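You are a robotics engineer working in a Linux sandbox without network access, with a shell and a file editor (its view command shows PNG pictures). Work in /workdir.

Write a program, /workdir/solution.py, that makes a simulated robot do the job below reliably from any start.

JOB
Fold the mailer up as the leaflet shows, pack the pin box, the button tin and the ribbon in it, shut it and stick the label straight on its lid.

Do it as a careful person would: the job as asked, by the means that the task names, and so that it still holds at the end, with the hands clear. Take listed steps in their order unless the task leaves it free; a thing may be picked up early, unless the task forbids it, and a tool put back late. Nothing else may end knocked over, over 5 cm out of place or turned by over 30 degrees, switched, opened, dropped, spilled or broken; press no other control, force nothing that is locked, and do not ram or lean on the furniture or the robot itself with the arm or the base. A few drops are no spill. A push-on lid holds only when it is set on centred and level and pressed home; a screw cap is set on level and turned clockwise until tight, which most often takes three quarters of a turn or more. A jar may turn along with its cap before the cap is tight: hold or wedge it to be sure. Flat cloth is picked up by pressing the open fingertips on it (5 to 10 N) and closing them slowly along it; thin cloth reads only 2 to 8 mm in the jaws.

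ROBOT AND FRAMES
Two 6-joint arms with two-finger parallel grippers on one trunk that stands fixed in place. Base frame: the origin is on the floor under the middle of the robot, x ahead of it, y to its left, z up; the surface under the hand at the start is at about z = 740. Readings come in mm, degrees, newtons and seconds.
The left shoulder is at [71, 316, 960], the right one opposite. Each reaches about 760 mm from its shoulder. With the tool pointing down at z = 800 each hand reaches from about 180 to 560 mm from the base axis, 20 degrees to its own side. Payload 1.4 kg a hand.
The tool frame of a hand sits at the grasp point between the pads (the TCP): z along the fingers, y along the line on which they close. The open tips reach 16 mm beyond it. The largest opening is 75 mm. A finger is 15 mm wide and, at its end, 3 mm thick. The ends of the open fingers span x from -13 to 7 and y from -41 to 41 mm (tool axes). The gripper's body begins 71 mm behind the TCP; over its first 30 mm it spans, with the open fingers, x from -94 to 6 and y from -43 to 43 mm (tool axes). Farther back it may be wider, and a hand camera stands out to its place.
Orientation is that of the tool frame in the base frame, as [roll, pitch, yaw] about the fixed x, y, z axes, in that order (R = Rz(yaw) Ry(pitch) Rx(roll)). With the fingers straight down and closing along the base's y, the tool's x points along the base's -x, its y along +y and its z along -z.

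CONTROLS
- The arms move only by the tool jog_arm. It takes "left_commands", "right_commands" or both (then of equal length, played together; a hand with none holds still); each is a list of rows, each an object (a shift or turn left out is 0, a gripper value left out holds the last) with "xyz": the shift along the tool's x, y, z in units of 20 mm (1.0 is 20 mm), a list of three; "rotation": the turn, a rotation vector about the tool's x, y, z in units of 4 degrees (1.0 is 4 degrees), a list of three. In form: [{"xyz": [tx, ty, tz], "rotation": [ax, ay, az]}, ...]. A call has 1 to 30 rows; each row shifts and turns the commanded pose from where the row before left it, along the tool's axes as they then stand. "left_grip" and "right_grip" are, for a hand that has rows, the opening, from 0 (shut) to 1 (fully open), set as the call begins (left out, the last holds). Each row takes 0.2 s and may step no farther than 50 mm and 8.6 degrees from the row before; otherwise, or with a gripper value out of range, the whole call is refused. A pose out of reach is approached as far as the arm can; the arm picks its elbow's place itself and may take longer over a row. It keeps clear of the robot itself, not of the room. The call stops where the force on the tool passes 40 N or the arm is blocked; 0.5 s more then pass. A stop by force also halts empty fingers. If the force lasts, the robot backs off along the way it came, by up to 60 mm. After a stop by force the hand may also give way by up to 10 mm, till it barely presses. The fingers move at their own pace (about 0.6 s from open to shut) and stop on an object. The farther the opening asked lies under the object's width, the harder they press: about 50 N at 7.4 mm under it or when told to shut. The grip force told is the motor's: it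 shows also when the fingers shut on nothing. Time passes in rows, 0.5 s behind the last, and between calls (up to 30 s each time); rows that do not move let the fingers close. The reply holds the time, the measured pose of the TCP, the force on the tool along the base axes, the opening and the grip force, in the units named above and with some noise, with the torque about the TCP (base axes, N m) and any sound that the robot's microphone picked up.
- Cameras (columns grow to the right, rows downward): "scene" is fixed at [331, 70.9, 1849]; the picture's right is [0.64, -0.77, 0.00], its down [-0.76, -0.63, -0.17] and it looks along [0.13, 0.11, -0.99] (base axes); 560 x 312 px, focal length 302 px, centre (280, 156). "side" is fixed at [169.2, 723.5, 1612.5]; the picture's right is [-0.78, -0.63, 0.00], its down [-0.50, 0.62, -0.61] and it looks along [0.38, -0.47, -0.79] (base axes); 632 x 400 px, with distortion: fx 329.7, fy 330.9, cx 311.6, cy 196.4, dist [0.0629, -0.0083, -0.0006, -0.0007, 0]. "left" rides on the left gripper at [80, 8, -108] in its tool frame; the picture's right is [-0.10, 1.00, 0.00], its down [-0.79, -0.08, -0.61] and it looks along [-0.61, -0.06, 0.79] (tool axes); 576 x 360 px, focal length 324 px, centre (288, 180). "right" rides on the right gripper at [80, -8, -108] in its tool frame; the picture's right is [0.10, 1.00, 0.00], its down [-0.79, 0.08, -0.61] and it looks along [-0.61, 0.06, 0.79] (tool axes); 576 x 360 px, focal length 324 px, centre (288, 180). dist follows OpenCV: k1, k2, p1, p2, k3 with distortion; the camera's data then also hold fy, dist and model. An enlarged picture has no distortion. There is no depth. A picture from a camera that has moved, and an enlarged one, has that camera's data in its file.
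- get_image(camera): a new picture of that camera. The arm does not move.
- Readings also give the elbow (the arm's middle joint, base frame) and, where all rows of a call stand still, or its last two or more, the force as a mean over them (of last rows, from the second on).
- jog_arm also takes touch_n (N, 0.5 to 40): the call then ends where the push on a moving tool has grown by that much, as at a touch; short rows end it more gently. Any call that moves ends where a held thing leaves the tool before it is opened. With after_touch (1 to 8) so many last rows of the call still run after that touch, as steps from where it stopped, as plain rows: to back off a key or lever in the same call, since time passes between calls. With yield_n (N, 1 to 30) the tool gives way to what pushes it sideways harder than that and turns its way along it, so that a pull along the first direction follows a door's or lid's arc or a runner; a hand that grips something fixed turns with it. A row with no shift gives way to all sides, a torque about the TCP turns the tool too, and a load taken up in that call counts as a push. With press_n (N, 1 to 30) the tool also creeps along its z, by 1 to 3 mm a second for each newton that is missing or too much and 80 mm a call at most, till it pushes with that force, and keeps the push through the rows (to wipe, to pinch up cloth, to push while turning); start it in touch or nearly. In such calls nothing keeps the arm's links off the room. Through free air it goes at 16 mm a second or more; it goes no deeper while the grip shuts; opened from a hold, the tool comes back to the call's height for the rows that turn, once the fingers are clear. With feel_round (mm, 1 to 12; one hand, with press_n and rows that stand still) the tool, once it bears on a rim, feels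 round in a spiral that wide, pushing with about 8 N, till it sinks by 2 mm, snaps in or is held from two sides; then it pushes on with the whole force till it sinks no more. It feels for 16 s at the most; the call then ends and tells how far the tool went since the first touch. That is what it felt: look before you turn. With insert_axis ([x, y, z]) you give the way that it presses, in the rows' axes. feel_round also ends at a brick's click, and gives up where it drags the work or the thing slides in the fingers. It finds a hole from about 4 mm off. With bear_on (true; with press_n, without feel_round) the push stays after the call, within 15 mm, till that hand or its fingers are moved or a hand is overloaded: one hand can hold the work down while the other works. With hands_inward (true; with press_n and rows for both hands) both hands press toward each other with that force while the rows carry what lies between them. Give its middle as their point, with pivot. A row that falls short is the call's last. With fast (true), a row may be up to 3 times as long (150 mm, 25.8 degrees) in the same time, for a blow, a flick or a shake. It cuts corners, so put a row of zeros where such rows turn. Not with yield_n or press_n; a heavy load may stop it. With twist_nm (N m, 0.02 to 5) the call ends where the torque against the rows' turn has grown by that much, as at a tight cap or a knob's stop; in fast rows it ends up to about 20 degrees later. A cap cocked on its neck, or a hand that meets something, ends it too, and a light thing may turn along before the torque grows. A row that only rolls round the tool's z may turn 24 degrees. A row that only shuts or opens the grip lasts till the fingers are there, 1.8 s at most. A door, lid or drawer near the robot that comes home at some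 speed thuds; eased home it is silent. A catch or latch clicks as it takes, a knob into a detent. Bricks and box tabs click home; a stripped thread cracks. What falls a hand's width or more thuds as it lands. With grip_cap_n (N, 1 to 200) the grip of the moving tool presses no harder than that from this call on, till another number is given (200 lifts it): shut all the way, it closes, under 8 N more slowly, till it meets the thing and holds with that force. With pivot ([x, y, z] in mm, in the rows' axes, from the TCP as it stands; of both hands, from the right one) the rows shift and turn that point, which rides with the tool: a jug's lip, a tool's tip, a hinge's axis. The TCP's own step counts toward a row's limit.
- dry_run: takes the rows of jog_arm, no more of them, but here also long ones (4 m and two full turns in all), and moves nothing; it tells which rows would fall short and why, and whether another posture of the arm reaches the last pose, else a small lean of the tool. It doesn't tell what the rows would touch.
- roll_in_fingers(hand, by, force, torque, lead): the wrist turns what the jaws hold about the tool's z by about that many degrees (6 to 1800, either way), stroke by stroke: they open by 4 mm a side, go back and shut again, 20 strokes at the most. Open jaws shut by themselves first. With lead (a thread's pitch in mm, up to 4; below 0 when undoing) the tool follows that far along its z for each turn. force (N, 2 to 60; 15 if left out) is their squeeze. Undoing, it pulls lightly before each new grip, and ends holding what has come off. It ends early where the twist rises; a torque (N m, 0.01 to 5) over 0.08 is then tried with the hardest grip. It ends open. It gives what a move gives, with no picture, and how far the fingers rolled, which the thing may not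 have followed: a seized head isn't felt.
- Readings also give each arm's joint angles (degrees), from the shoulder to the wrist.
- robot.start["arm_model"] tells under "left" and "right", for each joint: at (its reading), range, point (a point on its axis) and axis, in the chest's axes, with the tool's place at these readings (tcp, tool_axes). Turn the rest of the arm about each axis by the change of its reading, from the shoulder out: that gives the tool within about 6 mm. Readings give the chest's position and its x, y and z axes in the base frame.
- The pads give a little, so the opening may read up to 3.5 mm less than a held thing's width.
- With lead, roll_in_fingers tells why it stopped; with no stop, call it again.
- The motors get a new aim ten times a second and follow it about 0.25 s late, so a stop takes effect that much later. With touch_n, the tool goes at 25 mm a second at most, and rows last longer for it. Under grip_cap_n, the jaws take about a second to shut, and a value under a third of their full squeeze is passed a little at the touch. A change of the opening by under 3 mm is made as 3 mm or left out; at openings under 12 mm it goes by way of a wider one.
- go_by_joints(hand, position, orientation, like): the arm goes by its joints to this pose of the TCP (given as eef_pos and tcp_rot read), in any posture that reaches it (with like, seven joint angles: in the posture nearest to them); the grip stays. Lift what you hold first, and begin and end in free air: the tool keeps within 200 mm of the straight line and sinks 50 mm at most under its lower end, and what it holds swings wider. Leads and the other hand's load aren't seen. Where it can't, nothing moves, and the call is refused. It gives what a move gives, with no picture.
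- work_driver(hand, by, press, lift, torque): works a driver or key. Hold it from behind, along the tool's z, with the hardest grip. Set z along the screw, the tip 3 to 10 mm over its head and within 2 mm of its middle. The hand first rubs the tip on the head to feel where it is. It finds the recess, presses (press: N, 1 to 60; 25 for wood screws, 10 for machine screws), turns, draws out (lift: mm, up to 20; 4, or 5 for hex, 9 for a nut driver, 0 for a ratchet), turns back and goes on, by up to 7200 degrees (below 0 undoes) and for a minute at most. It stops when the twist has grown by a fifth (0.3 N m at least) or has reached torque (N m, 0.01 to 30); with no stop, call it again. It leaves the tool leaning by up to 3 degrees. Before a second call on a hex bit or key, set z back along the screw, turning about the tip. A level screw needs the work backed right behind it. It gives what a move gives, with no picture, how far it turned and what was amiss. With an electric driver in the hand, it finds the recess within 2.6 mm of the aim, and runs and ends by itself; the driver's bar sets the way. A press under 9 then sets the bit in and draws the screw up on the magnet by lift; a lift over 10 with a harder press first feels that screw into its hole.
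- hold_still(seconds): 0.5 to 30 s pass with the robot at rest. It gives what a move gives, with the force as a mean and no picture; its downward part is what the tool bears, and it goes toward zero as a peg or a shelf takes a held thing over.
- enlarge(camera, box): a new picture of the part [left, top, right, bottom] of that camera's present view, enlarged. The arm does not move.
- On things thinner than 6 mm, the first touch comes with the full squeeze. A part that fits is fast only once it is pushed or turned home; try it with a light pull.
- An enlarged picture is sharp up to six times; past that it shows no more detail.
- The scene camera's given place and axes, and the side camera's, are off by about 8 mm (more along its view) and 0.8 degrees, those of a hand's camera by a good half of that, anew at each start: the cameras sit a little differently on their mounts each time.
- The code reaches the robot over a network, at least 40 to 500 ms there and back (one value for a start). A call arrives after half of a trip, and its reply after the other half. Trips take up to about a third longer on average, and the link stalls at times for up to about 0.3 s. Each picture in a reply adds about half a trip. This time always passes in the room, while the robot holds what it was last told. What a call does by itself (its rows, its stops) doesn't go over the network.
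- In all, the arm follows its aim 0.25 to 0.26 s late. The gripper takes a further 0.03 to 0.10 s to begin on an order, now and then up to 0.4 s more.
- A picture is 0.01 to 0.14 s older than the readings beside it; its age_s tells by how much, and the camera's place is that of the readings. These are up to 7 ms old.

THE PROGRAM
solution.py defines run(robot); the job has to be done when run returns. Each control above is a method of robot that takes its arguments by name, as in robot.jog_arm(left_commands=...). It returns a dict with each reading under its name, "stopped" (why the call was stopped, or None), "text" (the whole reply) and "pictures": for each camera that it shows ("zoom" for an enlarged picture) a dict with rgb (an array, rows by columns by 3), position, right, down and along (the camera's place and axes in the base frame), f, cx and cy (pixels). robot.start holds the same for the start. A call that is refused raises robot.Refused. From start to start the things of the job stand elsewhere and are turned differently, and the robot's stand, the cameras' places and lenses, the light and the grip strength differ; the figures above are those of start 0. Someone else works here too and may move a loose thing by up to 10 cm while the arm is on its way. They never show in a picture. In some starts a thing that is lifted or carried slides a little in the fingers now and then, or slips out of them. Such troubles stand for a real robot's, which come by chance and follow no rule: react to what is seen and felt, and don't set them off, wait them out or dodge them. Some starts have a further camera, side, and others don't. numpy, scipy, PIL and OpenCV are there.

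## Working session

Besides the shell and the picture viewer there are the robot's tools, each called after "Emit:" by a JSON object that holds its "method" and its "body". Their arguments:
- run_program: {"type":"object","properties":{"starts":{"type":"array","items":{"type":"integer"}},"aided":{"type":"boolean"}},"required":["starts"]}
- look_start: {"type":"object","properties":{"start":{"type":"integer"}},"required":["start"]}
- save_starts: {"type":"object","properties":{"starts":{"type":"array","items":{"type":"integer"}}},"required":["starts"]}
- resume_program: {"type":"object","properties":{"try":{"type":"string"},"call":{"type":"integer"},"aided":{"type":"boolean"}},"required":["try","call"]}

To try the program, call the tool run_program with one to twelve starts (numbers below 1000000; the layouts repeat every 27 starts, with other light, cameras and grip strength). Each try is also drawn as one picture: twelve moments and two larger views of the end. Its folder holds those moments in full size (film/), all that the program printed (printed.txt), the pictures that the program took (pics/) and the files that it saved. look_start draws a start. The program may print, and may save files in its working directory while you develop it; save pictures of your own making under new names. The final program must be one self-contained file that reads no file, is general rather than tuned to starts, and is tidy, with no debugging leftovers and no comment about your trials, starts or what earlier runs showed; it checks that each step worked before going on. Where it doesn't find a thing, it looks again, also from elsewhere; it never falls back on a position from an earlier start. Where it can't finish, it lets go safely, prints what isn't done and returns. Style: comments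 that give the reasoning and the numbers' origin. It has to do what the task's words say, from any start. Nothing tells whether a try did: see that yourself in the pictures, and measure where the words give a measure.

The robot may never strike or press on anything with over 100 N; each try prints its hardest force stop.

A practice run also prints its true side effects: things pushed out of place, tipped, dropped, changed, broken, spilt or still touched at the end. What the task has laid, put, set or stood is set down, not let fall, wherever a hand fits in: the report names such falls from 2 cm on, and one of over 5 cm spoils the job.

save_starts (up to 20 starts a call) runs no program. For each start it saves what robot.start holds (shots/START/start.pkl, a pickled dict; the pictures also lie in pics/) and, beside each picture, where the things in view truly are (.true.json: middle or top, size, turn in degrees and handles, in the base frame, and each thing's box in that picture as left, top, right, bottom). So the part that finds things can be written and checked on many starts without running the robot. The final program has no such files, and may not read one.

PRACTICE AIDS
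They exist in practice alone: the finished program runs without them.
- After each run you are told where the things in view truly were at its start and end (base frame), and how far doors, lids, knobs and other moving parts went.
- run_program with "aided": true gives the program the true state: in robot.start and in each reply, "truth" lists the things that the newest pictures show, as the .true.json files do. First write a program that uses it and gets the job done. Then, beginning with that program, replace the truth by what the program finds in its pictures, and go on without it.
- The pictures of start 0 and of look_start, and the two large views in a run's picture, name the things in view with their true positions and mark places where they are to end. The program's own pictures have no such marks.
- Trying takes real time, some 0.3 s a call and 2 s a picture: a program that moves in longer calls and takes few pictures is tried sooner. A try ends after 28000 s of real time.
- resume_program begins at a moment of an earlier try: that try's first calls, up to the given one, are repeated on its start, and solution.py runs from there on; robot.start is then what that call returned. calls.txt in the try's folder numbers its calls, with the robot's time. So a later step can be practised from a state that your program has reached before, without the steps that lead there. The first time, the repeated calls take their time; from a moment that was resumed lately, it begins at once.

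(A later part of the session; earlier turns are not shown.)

```bash
cd /workdir && cat src/pack.py src/find.py src/main.py
```

```text
# ---------------------------------------------------------------------------------------------- packing

# In a zigzag (u, v), which leaves room for the fingertips between them and 10 mm for the lid's wings at the ends.
SLOTS = {'pin box': (50, -1), 'button tin': (-47, -4), 'ribbon': (-2, 18)}
GENTLE = 9              # N; several times what these things weigh, and far from denting them


def clasp(foot, toward, tilt, width, roll=0):
    """The jaws around a thing whose foot is at this place, their tips 2 mm above what it stands on."""
    point = (2 + 6 * sin(abs(tilt))) * Z + (2 - 6 * sin(tilt)) * way(toward)
    R = turn(way(toward), roll)
    return Key(foot + R @ point + width / 2 * sin(abs(roll)) * Z, R @ lean(toward, tilt, toward), width)


def tilt_inside(v):
    """Only a hand that leans over the front wall by about this much fits in between that wall and the lid."""
    return 34.5 + 0.45 * v


def out_of_mailer(key):
    return 90 * unit(1.4 * Z - key.R[:, 2])


def put_keys(key, out):
    return [key.moved(out), key.moved(0.6 * out), key.moved(0.25 * out), key] + [key.moved(t * out, width=key.width + 6) for t in (0, 0.5, 1)]


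class Pack(Step):
    """Takes an item into the mailer. If it cannot be gripped as that needs, it is first set down nearer by and turned."""
    tries = 6

    def __init__(self, bench, name):
        super().__init__(bench, 'pack the ' + name)
        self.name, self.size, self.likely, self.tidied = name, ITEMS[name], {}, 0
        self.round = self.size[0] == self.size[1]

    def done(self):
        """In the mailer, and neither where the wings and the flap come down nor in the way of the next item."""
        if self.name not in self.bench.packed:
            return False
        T = self.bench.packed[self.name].T
        half = vec(*self.size) / 2 if self.round else np.abs(T[:3, :3]) @ self.size / 2
        clear = abs(T[0, 3]) + half[0] < 74 and T[1, 3] - half[1] > -39
        in_place = (np.abs(T[:2, 3] - SLOTS[self.name]) < (8, 14)).all() or len(self.bench.packed) == len(ITEMS)
        return clear and in_place or self.tidied >= 2

    def look(self):
        super().look()
        find_items(self.bench, **self.likely)
        self.likely = {}

    def picks(self, bench, arms, tilts, turns):
        def make(turned, tilt):
            T, inside = inv(bench.mailer.M) @ bench.where(self.name), self.name in bench.packed
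            key = clasp(T[:3, 3], heading(T[:, 0]) + turned, tilt, self.size[turned % 180 == 0], inside * T[0, 3] / 4)
            opened, out = key.moved(0, width=min(75, key.width + (11 if inside else 24))), out_of_mailer(key) if inside else 45 * Z
            return [opened.moved(out), opened.moved(0.5 * out), opened, key, key.moved(out)]

        turns = range(0, 360, 15) if self.round else turns
        return variants(arms, make, [self.name, 'board'], side=1, turned=dict.fromkeys(turns, 0), tilt=tilts)

    def puts_in_mailer(self, arm):
        """Near a side wall the hand leans away from that too, as the fingers thicken upward; the thing then lands on its
        edge and settles by 5 mm. Where no place on the floor is left, it goes on top of the others."""
        def make(place, tilt, roll):
            roll += place[0] / 4
            key = clasp(vec(*place, CARD + self.size[2] * taken(place)), -90 - roll / 3, tilt_inside(place[1]) + tilt, self.size[1], roll)
            return put_keys(key, out_of_mailer(key))

        def taken(place):
            return any(np.hypot(*thing.T[:2, 3] - place) < 22 for name, thing in self.bench.packed.items() if name != self.name)

        places = [(u + du, v + dv) for u, v in SLOTS.values() for du, dv in ((0, 0), (-3, 0), (3, 0), (0, -4), (0, 3))]
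        places = {place: np.hypot(*vec(*place) - SLOTS[self.name]) ** 0.5 + 12 * taken(place) for place in places if abs(place[0]) + self.size[1] / 2 < 72}
        return variants([arm], make, [self.name], side=1, place=places, tilt=around(0, 3, 1, 1, 0.3), roll=around(0, 3, 1, 1))

    def puts_on_table(self, pick):
        """To a free place between the thing and the mailer, and turned so that it can be taken as packing needs it."""
        bench, M = self.bench, self.bench.mailer.M
        start = apply(inv(M), bench.where(self.name)[:3, 3]) * vec(1, 1, 0)
        taken = np.vstack([thing.points for other, thing in bench.things.items() if other != self.name] + [bench.mailer.points(PANELS)])
        spots = [t * start + (1 - t) * vec(np.sign(start[0]) * u, 0, 0) for t in (0.1, 0.3, 0.5) for u in (150, 200, 250, 320)]
        spots = {tuple(spot): 0 for spot in spots if np.linalg.norm((taken - apply(M, spot))[:, :2], axis=1).min() > 55}

        def make(spot, toward):
            return put_keys(clasp(vec(*spot), toward, pick.how['tilt'], pick.keys[3].width), 40 * Z)

        towards = around(-90, 20, 4, 4) if pick.how['turned'] % 180 == 0 else {-140: 0, -40: 0, -160: 1, -20: 1}
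        return variants([pick.arm], make, [self.name], side=1, spot=spots, toward=towards)

    def attempt(self):
        def direct(arm):
            return bench.plan(self.picks(bench, [arm], around(tilt_inside(SLOTS[self.name][1]), 5, 3, 3, 1.5), (0, 180)))

        bench = self.bench
        self.tidied += self.name in bench.packed
        if not bench.packed and not self.made:
            find_items(bench)
        # An arm that reaches far across the other's side has little strength and aim left.
        across = bench.where(self.name)[1, 3] / 60
        score, arm = best_of([(direct(arm)[0] + max(0, arm.side * across), arm) for arm in bench.body.arms])
        staged = NO_PLAN
        if score > 12:
            for first, pick in bench.ranked(self.picks(bench, bench.body.arms, around(18, 6, 6, 6, 0.3), (0, 90, 180, 270)), {}, 3):
                staged = best_of([staged] + [(12 + first + second, pick, put) for second, put in bench.ranked(self.puts_on_table(pick), {})])
        if staged[0] < score:
            note('staged', *staged[1:]) #dev
            return self.do(*staged[1:])
        put, = make_room(bench, lambda supposed: supposed.plan(self.puts_in_mailer(arm)))
        self.do(*strokes_of(direct(arm)), put)

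    def do(self, pick, put):
        bench, arm = self.bench, pick.arm
        bench.rest(bench.body.other(arm))
        bench.approach(pick)
        bench.body.settle(arm)
        T = bench.where(self.name)
        if self.name not in bench.packed:
            seen = bench.inspect(self.name, arm.name, T, 10, 12)
            if seen is None:
                raise Moved(f'the {self.name} was moved')
            # From so low the camera judges well what lies across its view, but not how far off it is.
            across = unit(arm.now[:3, 1] * vec(1, 1, 0))
            T = shifted(T, across * ((seen - T)[:3, 3] @ across))
            bench.note_item(self.name, T)
            pick.revise()
        _, near, around_it, shut, up = pick.keys
        bench.poise(pick, near)
        bench.go(pick, around_it, mm=8)
        bench.go(pick, *[shut] * 7, squeeze=75, grip_cap_n=GENTLE)
        if abs(arm.width - shut.width + 1) > 4:
            raise Trouble(f'the jaws missed the {self.name}')
        bench.go(pick, up, squeeze=75)
        bench.note_item(self.name, None)
        self.likely = {self.name: put.keys[3].placed(bench.mailer.M, 1)[0] @ inv(shut.placed(bench.mailer.M, 1)[0]) @ T}
        planned = bench.mailer
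        try:
            bench.begin(put, load=1)
        except Trouble:
            # Back to where it came from, rather than let it fall.
            pick.keys = [key.moved(0, carried=inv(bench.mailer.M) @ planned.M) for key in put_keys(shut, up.point - shut.point)]
            bench.approach(pick, load=1)
            self.set_down(pick)
            raise
        self.set_down(put)

    def set_down(self, put):
        bench, keys = self.bench, put.keys
        for key in keys[1:3]:
            if put.arm.width < 8:
                raise Trouble(f'the {self.name} slipped out of the jaws')
            bench.poise(put, key, squeeze=75)
        bench.go(put, *[keys[3].moved(-2 * Z, push=-1.5 * Z)] * 2, mm=6, squeeze=75)
        peek(bench, f'down {keys[3].point}', put) #dev
        bench.go(put, *[keys[4].moved(-2 * Z, push=-1.5 * Z)] * 3, *keys[5:])


# ---------------------------------------------------------------------------------------------- seeing the other things

ITEMS = {'pin box': (56, 36, 16), 'button tin': (45, 45, 16), 'ribbon': (48, 48, 16)}
SIZES = {**ITEMS, 'label': (55, 80, 0), 'board': (100, 230, 8), 'feeder': (120, 142, 75)}
# What each thing has more of than its surroundings, from the logarithms of red, green and blue: these keep their
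# differences in light and shadow. The clipping leaves out the wood's own yellow and the card's blue.
MARKS = {'pin box': lambda r, g, b: np.maximum((r + g) / 2 - b, 0.5),
         'button tin': lambda r, g, b: np.maximum(b - g, 0.05),
         'ribbon': lambda r, g, b: np.minimum(r, b),
         'label': lambda r, g, b: np.minimum(r, b),
         'board': lambda r, g, b: b - r,
         'anything packed': lambda r, g, b: np.maximum(r, (r + b) / 2) - g}     # under the lamp, glare bleaches their colours
CLEARLY = 0.42          # in a close-up, this share of its outline stands out if the thing is there


def on_card(T):
    return np.isclose(T[2, 3], TABLE + CARD)


class Outline:
    """Finds a thing of known size that stands on the plane of the frame F, by the contrast across its outline."""

    def __init__(self, name, pic, F):
        look = 'anything packed' if on_card(F) else name
        self.pic, self.F, self.size, self.mark = pic, F, vec(*SIZES[name]), MARKS[look](*pic.logs)
        self.round = self.size[0] == self.size[1]
        self.wall = self.size[2] * (look not in ('ribbon', 'board'))        # the others have their mark on their sides too
        if self.round:
            self.out = np.array([way(deg) for deg in range(0, 360, 9)])
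            self.points = self.out * self.size / 2
        else:
            self.out = np.repeat([X, Y, -X, -Y], 10, axis=0)
            self.points = (self.out + cross(self.out, Z) * np.tile(np.linspace(-0.85, 0.85, 10), 4)[:, None]) * self.size / 2

    def shown(self, pts):
        px = self.pic.pixels(apply(self.F, pts)) - 0.5
        return ndimage.map_coordinates(self.mark, [px[..., 1], px[..., 0]], order=1, mode='nearest')

    def scores(self, poses, step):
        """For each x, y, yaw: the share of the outline that stands out over this step (mm)."""
        c, s = (f(poses[:, 2])[:, None, None] for f in (cos, sin))
        pts, out = (c * a - s * cross(a, Z) for a in (self.points, self.out))
        pts = pts + poses[:, None] * vec(1, 1, 0) + self.size[2] * Z
        pts -= self.wall * Z * (((apply(inv(self.F), self.pic.T[:3, 3]) - pts) * out).sum(2, keepdims=True) > 0)
        contrast = self.shown(pts - step * out) - self.shown(pts + step * out)
        return (contrast / (np.abs(contrast) + 0.15)).mean(1)

    def refine(self, x, reach, sway=90):
        """The best x, y, yaw within reach (mm) and sway (degrees) of x, and its score."""
        for step in (5, 2.5, 1.2, 0.5):
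            turned = np.degrees(2 * step / self.size.max())
            grid = [by * np.arange(-np.ceil(far / by), np.ceil(far / by) + 1) for far, by in ((reach, step), (reach, step), (sway * (not self.round), turned))]
            poses = x + np.array(list(itertools.product(*grid)))
            x, reach, sway = poses[self.scores(poses, max(step, 1.5)).argmax()], 1.5 * step, 1.5 * turned
        return x, self.scores(x[None], 3)[0]

    def candidates(self, *reach, count=3):
        """Likely poses within reach (along x and y) of the frame's origin, the best first."""
        poses = np.array(list(itertools.product(*[np.arange(-far, far + 1, 7.0) for far in reach], [0])))
        scores = np.max([self.scores(poses + yaw * Z, 9) for yaw in ([0] if self.round else (0, 45, 90, 135))], axis=0)
        found = []
        for _ in range(3 * count):
            best = poses[scores.argmax()]
            scores[np.linalg.norm(poses - best, axis=1) < 40] = -9
            found.append(self.refine(best, 10))
        return [x for x, score in sorted(found, key=lambda pair: -pair[1])[:count] if score > CLEARLY / 3]

    def placed(self, x):
        return self.F @ pose(x * vec(1, 1, 0), turn(Z, x[2]))


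def largest(mask):
    _, parts, stats, _ = cv2.connectedComponentsWithStats(np.uint8(mask))
    return np.uint8(parts == 1 + np.argmax(np.r_[stats[1:, 4], 0]))


def table_and_leaflet(pic, M):
    """The corners of the table as far as it shows, and the foot of the leaflet, which leans back behind the blank."""
    r, g, b = pic.logs
    card, k = largest(pic.tealness()[0] > 0.2), np.ones((3, 3), np.uint8)
    beside = (cv2.dilate(card, k, iterations=8) > cv2.dilate(card, k, iterations=2)) & (r - b > 0.3)
    warm, bright = np.median((r - b)[beside]), np.median(g[beside])
    wood = cv2.morphologyEx(np.uint8((r - b > warm - 0.2) & (g > bright - 0.3)), cv2.MORPH_OPEN, k)
    flat = pic.on_level(np.dstack(np.meshgrid(*map(np.arange, pic.size))) + 0.5, TABLE)
    table = cv2.convexHull(np.float32(flat[largest(wood | cv2.dilate(card, k, iterations=2)) > 0][:, :2]))
    paper = (r - b < warm - 0.17) & (r > g - 0.06) & (g > bright - 0.25) & (flat[..., 0] > M[0, 3] + 100) & (np.abs(flat[..., 1] - M[1, 3]) < 600)
    sheet = flat[largest(cv2.morphologyEx(np.uint8(paper), cv2.MORPH_OPEN, k)) > 0]
    if len(sheet) < 500:
        return table, None
    corners = cv2.approxPolyDP(cv2.convexHull(np.float32(sheet[:, :2])), 9, True)[:, 0]
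    feet = [on_table(*(a + c) / 2, heading(c - a)) for a, c in zip(corners, np.roll(corners, -1, 0)) if a[1] - c[1] > 200]
    return table, min(feet, key=lambda T: T[0, 3], default=None)


# ---------------------------------------------------------------------------------------------- the job

def leaflet(bench):
    """The steps, in the leaflet's order."""
    left, right = bench.body.arms
    # The back wall comes first, or the lid's weight tips the blank over; and once more, as it has to stand by itself.
    # The inner walls' edges are lifted before the front wall is in the way.
    walls = [FoldWall(bench, 'back wall', 76, 66), *[LiftEdge(bench, SIDE_PANELS[2], -28, [side]) for side in (1, -1)],
             FoldWall(bench, 'front wall', 64, 54), FoldWall(bench, 'back wall', 86, 79)]
    ears = [FoldEar(bench, arm, name) for arm in (right, left) for name in ('right front ear', 'right back ear')]
    sides = [RaiseSide(bench, left), RaiseSide(bench, right), RollSide(bench, right), RollSide(bench, left)]
    lid = [FoldWing(bench, right), FoldWing(bench, left), FoldFlap(bench, 'fold the tuck flap'), Shut(bench, 'shut the lid')]
    label = [LayLabel(bench, 'lay the label on the lid'), PressLabel(bench, 'stick the label down straight')]
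    return walls + ears + sides + [Pack(bench, name) for name in SLOTS] + lid + label


def run(robot):
    robot = Counting(robot); to_log() #dev
    robot.start = pickle.load(open('/workdir/runs/' + RESUME, 'rb'))['start'] if RESUME else robot.start #dev
    bench = Bench(Body(robot))
    bench, first = begin_dev(bench, robot) #dev
    steps = leaflet(bench)
    steps = steps[max(0, first):STOP] #dev
    try:
        get_ready(bench)
        while steps:
            checkpoint(bench, steps) #dev
            steps[0].achieve()
            steps.pop(0)
        checkpoint(bench, steps) #dev
        print('Done: the mailer is folded, packed, shut and labelled.')
    except (Trouble, robot.Refused) as trouble:
        print(f'Stopped: {trouble}.\nNot done:', ', '.join(dict.fromkeys(step.what for step in steps)))
        with contextlib.suppress(Trouble, robot.Refused):
            bench.back_off()
            bench.rest(*bench.body.arms)
```

```bash
cd /workdir && cat src/cal.py src/plan.py src/box.py src/shape.py
```

```text
# ---------------------------------------------------------------------------------------------- getting ready

def view_postures(bench, arm, count=9):
    """Postures in which the hand's camera shows much of the blank's outline, with the joints as unlike as can be."""
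    rng, found, M, space = np.random.default_rng(0), [], bench.mailer.M, bench.space(bench.mailer)
    for _ in range(5000):
        T = pose(apply(M, rng.uniform([-130, -110, 105], [130, 110, 180])), lean(*rng.uniform(0, [360, 48, 360])))
        eye, sight = apply(T, LENS), T[:3, :3] @ vec(-0.45, 0, 0.89)
        hit = apply(inv(M), eye + sight * (TABLE - eye[2]) / sight[2])
        if sight[2] < -0.6 and np.hypot(hit[0], hit[1] - 40) < 100 and eye[2] > TABLE + 215 and len(found) < 80:
            q, left = arm.solve(T)
            # With the elbow bent by less than this, the views are up to a centimetre off what the others tell.
            if left < 0.5 and q[2] > 48 and arm.room(q) > 6 and min(space.margins(Shape(arm, q, 75)).values()) > 12:
                found.append(q)
    if len(found) < count:
        raise Trouble(f'the {arm.name} hand cannot get a view of the blank')
    qs, chosen = np.array(found) / vec(15, 15, 25, 20, 20, 60), [0]
    while len(chosen) < count:
        chosen.append(np.argmax(np.linalg.norm(qs[:, None] - qs[chosen], axis=2).min(1)))
    return sorted((found[i] for i in chosen), key=lambda q: q[5])


def find_blank(bench, blank):
    """The flat blank, the table and the leaflet, as the scene camera has them."""
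    for camera in bench.viewpoints():
        if camera == 'scene':
            pic = bench.body.look(camera)
            M, share = blank.find(pic)
            if share > 0.65:
                bench.table, foot = table_and_leaflet(pic, M)
                bench.widen(*[y for y in range(-900, 900, 10) if bench.on_top(450, y)])
                if foot is not None:
                    bench.things['leaflet'] = Thing(foot @ pose(10 * Y, turn(X, -25)), (520, 10, 330), 16)
                return M
    raise Trouble('the flat mailer is nowhere to be seen')


def calibrate(bench):
    """The readings are degrees off, the scene camera by centimetres. The flat blank is a known target for both."""
    body, blank = bench.body, Blank()
    bench.mailer = Mailer(find_blank(bench, blank))
    for _ in range(3):
        bench.rest(*body.arms)
        bench.mailer, views = Mailer(find_blank(bench, blank)), {arm: [] for arm in body.arms}
        for arm in body.arms:
            for q in view_postures(bench, arm):
                bench.travel(arm, q, 75)
                body.wait()
                views[arm].append(body.look(arm.name))
            bench.rest(arm)
        unmoved = np.dot(gap(bench.mailer.M, find_blank(bench, blank)), (1, 3)) < 8
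        M, errors, misfit = adjust(blank, views, bench.mailer.M)
        print('calibrated', unmoved, M[:2, 3].round(1), round(heading(M[:, 0]), 1), round(misfit, 2)) #dev
        if unmoved and misfit < 2.5:
            break
    else:
        raise Trouble('the views of the flat mailer do not agree')
    for arm, e in zip(views, errors):
        arm.offset, arm.mount, arm.base = arm.corrected(e)
    pic = body.close_up('scene', bench.mailer.points(PANELS))
    bench.mailer, pic.doubts = Mailer(M), vec(8, 8, 16, 1, 1, 1)
    _, _, (body.overhead,) = RIM.fit(bench.mailer, np.full(len(PANELS) + 3, 1e-3), [pic])
    calibrated(bench, pic, _) #dev
    find_blank(bench, blank)


def find_label(bench, likely=None):
    """The label's pose, with y toward the end that is still on the feeder: the free one faces the worker."""
    T = bench.find('label', likely)
    T = T @ pose(0 * Z, turn(Z, 180 * (T[0, 1] < 0)))
    bench.things['feeder'] = Thing(T @ pose(vec(0, 31, -SIZES['feeder'][2])), SIZES['feeder'])
    bench.widen(*bench.things['feeder'].T[1, 3] + (-150, 150))
    return T


def find_items(bench, **likely):
    """Each item, on the table or in the mailer."""
    for name in ITEMS:
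        T = likely.get(name, bench.where(name))
        if name in likely or name not in bench.packed:
            bench.note_item(name, bench.find(name, T))
        else:       # it was seen in the mailer before, and may lie under another one by now
            bench.uncover(T[:3, 3])
            seen = bench.inspect(name, 'scene', T)
            bench.note_item(name, T if seen is None else seen)


def find_board(bench):
    """It lies under the row of items."""
    a, b = max(itertools.combinations([bench.things[name].T[:3, 3] for name in ITEMS], 2), key=lambda pair: np.linalg.norm(pair[0] - pair[1]))
    outline = Outline('board', bench.body.look('scene'), on_table(*(a + b)[:2] / 2, heading(b - a) + 90))
    x, score = outline.refine(np.zeros(3), 50, 30)
    inspected(bench, 'board', 'scene', outline, x, score) #dev
    bench.things['board'] = Thing(outline.placed(x * (score > 0.3)), SIZES['board'], 4)


def get_ready(bench):
    calibrate(bench)
    find_label(bench)
    find_items(bench)
    find_board(bench)
    for name in ITEMS:
        bench.note_item(name, bench.standing(name, bench.where(name)))
    bench.ground = TABLE


# ---------------------------------------------------------------------------------------------- keeping clear

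class Thing:
    """A block, or a round thing, that stands at the pose T of its foot. The arms keep berth mm away from it."""

    def __init__(self, T, size, berth=10):
        self.T, self.size, self.berth = T, vec(*size), berth
        half = np.maximum(self.size / 2 + berth - 10, 1)
        grid = np.array(list(itertools.product(*[np.linspace(-1, 1, min(int(h / 7) + 2, 15)) for h in half])))
        grid = grid[np.abs(grid).max(1) == 1]
        if size[0] == size[1]:
            grid[:, :2] /= np.maximum(1, np.linalg.norm(grid[:, :2], axis=1, keepdims=True))
        self.points = apply(T, grid * half + self.size / 2 * Z)


class Space:
    """What one arm has to keep clear of: things {name: points}, the mailer and the other arm.

    Its fingers, but nothing else of it, may meet what is named in touch."""

    def __init__(self, things, mailer, ground, span, touch, other):
        self.ground, self.span, self.other = ground, span, other
        self.things = np.vstack([np.empty((0, 3))] + [pts for name, pts in things.items() if name not in touch])
        # Card that lies flat counts as table.
        self.card, self.touched = (pts[pts[:, 2] > TABLE + 5] for pts in map(mailer.points, (set(PANELS) - set(touch), set(PANELS) & set(touch))))
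        self.touched = np.vstack([self.touched] + [pts for name, pts in things.items() if name in touch])

    def margins(self, shape):
        """Room to spare in mm, beyond what the errors of each kind of obstacle call for."""
        pts, radii = shape.points()
        behind = (shape.T[:3, 3] - pts) @ shape.T[:3, 2]
        out = {'trunk': shape.from_trunk() - 3, 'table': (pts[:, 2] - radii - self.ground + np.interp(behind, [0, 70], [12, -3])).min(),
               'walls': (np.minimum(pts[:, 1] - self.span[0], self.span[1] - pts[:, 1]) - radii).min() + 40}
        if self.other:
            out['arm'] = shape.from_arm(self.other) - 8
        if len(self.things):
            out['things'] = min(shape.from_fingers(self.things).min(), shape.from_rest(self.things).min()) - 10
        if len(self.card):
            out['card'] = min(shape.from_fingers(self.card).min() - 1, shape.from_rest(self.card).min() - 4)
        if len(self.touched):
            out['touched'] = shape.from_rest(self.touched).min() - 2
        return out

    def route(self, arm, goal, *widths):
        """Motor angles from the arm's aim to the goal: two random trees are grown till they meet, then cut short."""
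        start, rng = arm.aim_q, np.random.default_rng(0)

        def spare_at(q):
            return min(self.margins(Shape(arm, q, widths[int(sweep(q - start) > sweep(q - goal))])).values())

        ends = [(q, min(spare_at(q), WIDE_BERTH) - 2) for q in (start, goal)]

        def free(a, b):
            n = int(sweep(b - a) / 12) + 1
            for i in rng.permutation(n):
                q = a + (b - a) * (i + 1) / n
                if spare_at(q) < min([WIDE_BERTH] + [spare + 0.08 * sweep(q - end) for end, spare in ends]):
                    return False
            return True

        trees, way = ([[start]], [[goal]]), [start, goal] if free(start, goal) else None
        for attempt in range(1500):
            if way:
                break
            mine, theirs = trees[attempt % 2], trees[1 - attempt % 2]
            # Less of the second and third joints lifts the hand, and above the work there is mostly room.
            wish = start + (goal - start) * rng.uniform() + rng.normal(vec(0, -12, -8, 0, 0, 0), vec(20, 15, 20, 25, 25, 30))
            wish = np.clip(wish, arm.chain.lo + 4, arm.chain.hi - 4)
            branch = min(mine, key=lambda b: sweep(wish - b[-1]))
            q = branch[-1] + (wish - branch[-1]) * min(1, rng.uniform(30, 160) / sweep(wish - branch[-1]))
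            if free(branch[-1], q):
                mine.append(branch + [q])
                link = min(theirs, key=lambda b: sweep(q - b[-1]))
                if free(q, link[-1]):
                    way = (mine[-1] + link[::-1])[::-1 if attempt % 2 else 1]
        if not way:
            raise Trouble(f'the {arm.name} arm finds no clear way')
        rows, i = [], 0
        while i < len(way) - 1:
            j = next(j for j in range(len(way) - 1, i, -1) if j == i + 1 or free(way[i], way[j]))
            n = int(max(sweep(way[j] - way[i]) / 36, np.abs(way[j] - way[i])[[0, 3, 4, 5]].sum() / 9)) + 1
            rows += list(np.linspace(way[i], way[j], n + 1)[1:])
            i = j
        return rows


WIDE_BERTH = 20


def sweep(dq):
    """About how far the hand moves, in mm, when the joints turn by dq."""
    return np.linalg.norm(dq * vec(7, 7, 6, 4.5, 3.3, 2.2))


# ---------------------------------------------------------------------------------------------- the mailer

def rectangle(u0, u1, v0, v1):
    return [(u0, v0), (u1, v0), (u1, v1), (u0, v1)]


class Panel:
    """A stiff piece of the blank. It hangs on its parent by a crease that lies `at` mm along `out`."""

    def __init__(self, parent, out, at, shape):
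        self.parent, self.out, self.at = parent, out, at
        self.hinge, self.axis = at * out + CARD / 2 * Z, np.cross(out, Z)
        self.shape = np.c_[shape, np.full(len(shape), CARD / 2)]
        self.length = np.ptp(self.shape @ self.axis)
        rim = [np.linspace(a, b, int(np.linalg.norm(b - a) / 5) + 1, endpoint=False) for a, b in zip(self.shape, np.roll(self.shape, -1, 0))]
        lo, hi = self.shape.min(0), self.shape.max(0)
        grid = [(u, v, CARD / 2) for u in np.arange(lo[0] + 6, hi[0], 8) for v in np.arange(lo[1] + 6, hi[1], 8)
                if cv2.pointPolygonTest(np.float32(shape), (u, v), True) > 3]
        self.points = np.vstack(rim + [np.reshape(grid, (-1, 3))])


def cut_panels():
    panels = {'floor': Panel(None, -Y, -49, rectangle(-93.3, 93.3, -49, 49)),
              'front wall': Panel('floor', -Y, 49, mirrored(FRONT[1:] + [(90.5, -49)])),
              'back wall': Panel('floor', Y, 49, rectangle(-90.5, 90.5, 49, 110.3)),
              'lid': Panel('back wall', Y, 110, rectangle(-82.6, 82.6, 110, 205)),
              'tuck flap': Panel('lid', Y, 205, mirrored(FLAP))}
    for name, s in (('right', 1), ('left', -1)):
        for part, parent, at, shape in (('front ear', 'front wall', 90, np.array(EAR) * [1, -1]), ('back ear', 'back wall', 90, EAR),
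                                        ('lid wing', 'lid', 82.2, WING), ('outer wall', 'floor', 93.3, rectangle(93.3, 154.2, -50, 50)),
                                        ('wall top', name + ' outer wall', 154.2, rectangle(154.2, 161.2, -46.2, 46.2)),
                                        ('inner wall', name + ' wall top', 161.2, [(161.2, -46), (220.2, -43.2), (220.2, 43.2), (161.2, 46)])):
            panels[f'{name} {part}'] = Panel(parent, s * X, at, np.array(shape) * [s, 1])
    return panels


PANELS = cut_panels()
HANDIEST = on_table(425, 0, -90)        # nearer, a leaning hand meets the trunk; farther, the wrists run out of reach


def on_side(name, side):
    return name if side > 0 else ' '.join({'right': 'left', 'left': 'right'}.get(word, word) for word in name.split())


class Mailer:
    """Where the mailer stands (M) and how far each crease is folded, in degrees.

    The floor's angle is that by which the lid's weight has tipped it up about its back edge."""

    def __init__(self, M, angles=None):
        self.M, self.angles = M, dict(dict.fromkeys(PANELS, 0.0), **(angles or {}))
        self.frames = {}
        for name, panel in PANELS.items():
            self.frames[name] = self.frames.get(panel.parent, M) @ about(panel.hinge, panel.axis, self.angles[name])

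    def folded(self, angles, side=1):
        return Mailer(self.M, {**self.angles, **{on_side(name, side): deg for name, deg in angles.items()}}) if angles else self

    def carried(self, D):
        return self if np.array_equal(D, np.eye(4)) else Mailer(self.M @ D, self.angles)

    def points(self, names):
        return np.vstack([np.empty((0, 3))] + [apply(self.frames[n], PANELS[n].points) for n in names])


# ---------------------------------------------------------------------------------------------- room that an arm takes
# Measured from pictures of one hand taken by the other. Tool axes, from the fingertips, in mm.

FINGER_BACK = vec(0, 24, 44, 55, 68)        # distance behind the tip,
FINGER_HEEL = vec(-6, -26, -48, -62, -94)   # where its sloping edge lies there (the straight one is at x = 6),
FINGER_THICK = vec(3, 6.5, 12, 16, 22)      # and how thick it is
PALM = 79                                   # the fingers' carriers bridge the jaws this far behind the tips
PLATE = np.array([[x, y, z] for x in (-94, -44, 6) for y in (-43, 0, 43) for z in (-87, -104)])
LENS = vec(85, 0, -133)
AXLE = vec(-44, 0, -133)                    # the last joint's axis, where the camera's stalk sits on it
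WRIST = vec(-44, 0, -182)


def outside(*beyond):
    """Distance from a solid, given how far points lie beyond each of its faces; below zero inside."""
    b = np.array(beyond)
    return np.sqrt((np.maximum(b, 0) ** 2).sum(0)) + np.minimum(b.max(0), 0)


class Shape:
    """An arm in one posture: wedges for the fingers, a slab for their rails and balls for the rest."""

    def __init__(self, arm, q, width):
        T, _, joint = arm.chain.joints(q + arm.bend(q))
        joint = apply(arm.base, joint)
        self.T, self.width, self.shoulder = arm.base @ T @ pose(TIP * Z), width, joint[0]
        lens, axle, wrist = apply(self.T, [LENS - 8 * arm.side * Y, AXLE, WRIST])
        runs = [(lens, lens, 1, 17), (axle, lens, 8, 7), (axle, wrist, 3, 33), (joint[4], 1.35 * joint[4] - 0.35 * wrist, 2, 39),
                (joint[3], joint[3], 1, 44), (joint[3], joint[2], 7, 36), (joint[2], joint[1], 5, 42)]
        runs += [(self.T[:3, 3], apply(self.T, arm.load * Z), 3, 30)] if arm.load else []
        self.balls = np.vstack([np.linspace(a, b, n) for a, b, n, _ in runs])
        self.radii = np.concatenate([np.full(n, r) for _, _, n, r in runs])

    def corners(self):
        fingers = [np.c_[x + 0 * FINGER_BACK, s * (self.width / 2 + FINGER_THICK), -FINGER_BACK] for x in (FINGER_HEEL, 6) for s in (1, -1)]
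        return apply(self.T, np.vstack(fingers + [PLATE]))

    def from_fingers(self, pts):
        x, y, z = apply(inv(self.T), pts).T
        y = np.abs(y) - self.width / 2
        return outside(np.maximum(-y, y - np.interp(-z, FINGER_BACK, FINGER_THICK)), np.maximum(z, -87 - z),
                       np.maximum(x - 6, 0.65 * (np.interp(-z, FINGER_BACK, FINGER_HEEL) - x)))

    def from_rest(self, pts):
        x, y, z = apply(inv(self.T), pts).T
        balls = np.sqrt(np.maximum((pts ** 2).sum(1)[:, None] + (self.balls ** 2).sum(1) - 2 * pts @ self.balls.T, 0)) - self.radii
        return np.minimum(outside(np.abs(x + 44) - 50, np.abs(y) - 43, np.abs(z + 95.5) - 8.5), balls.min(1))

    def points(self):
        corners = self.corners()
        return np.vstack([corners, self.balls]), np.r_[np.zeros(len(corners)), self.radii]

    def from_arm(self, other):
        return min((np.minimum(a.from_fingers(pts), a.from_rest(pts)) - radii).min()
                   for a, (pts, radii) in ((self, other.points()), (other, self.points())))

    def from_trunk(self):
        """From the trunk's front and top, as dry runs tell them, and with the hand from the arm's own base."""
        pts, radii = self.points()
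        base = outside(np.linalg.norm((pts - self.shoulder)[:, :2], axis=1) - 70, pts[:, 2] - 1030) - radii
        return min((outside(pts[:, 0] - 170, pts[:, 2] - 865) - radii).min(), base[:-12].min())

    def hides(self, point, eye):
        sight = np.linspace(point, eye, 60)
        return min(self.from_fingers(sight).min(), self.from_rest(sight).min()) < 45
```

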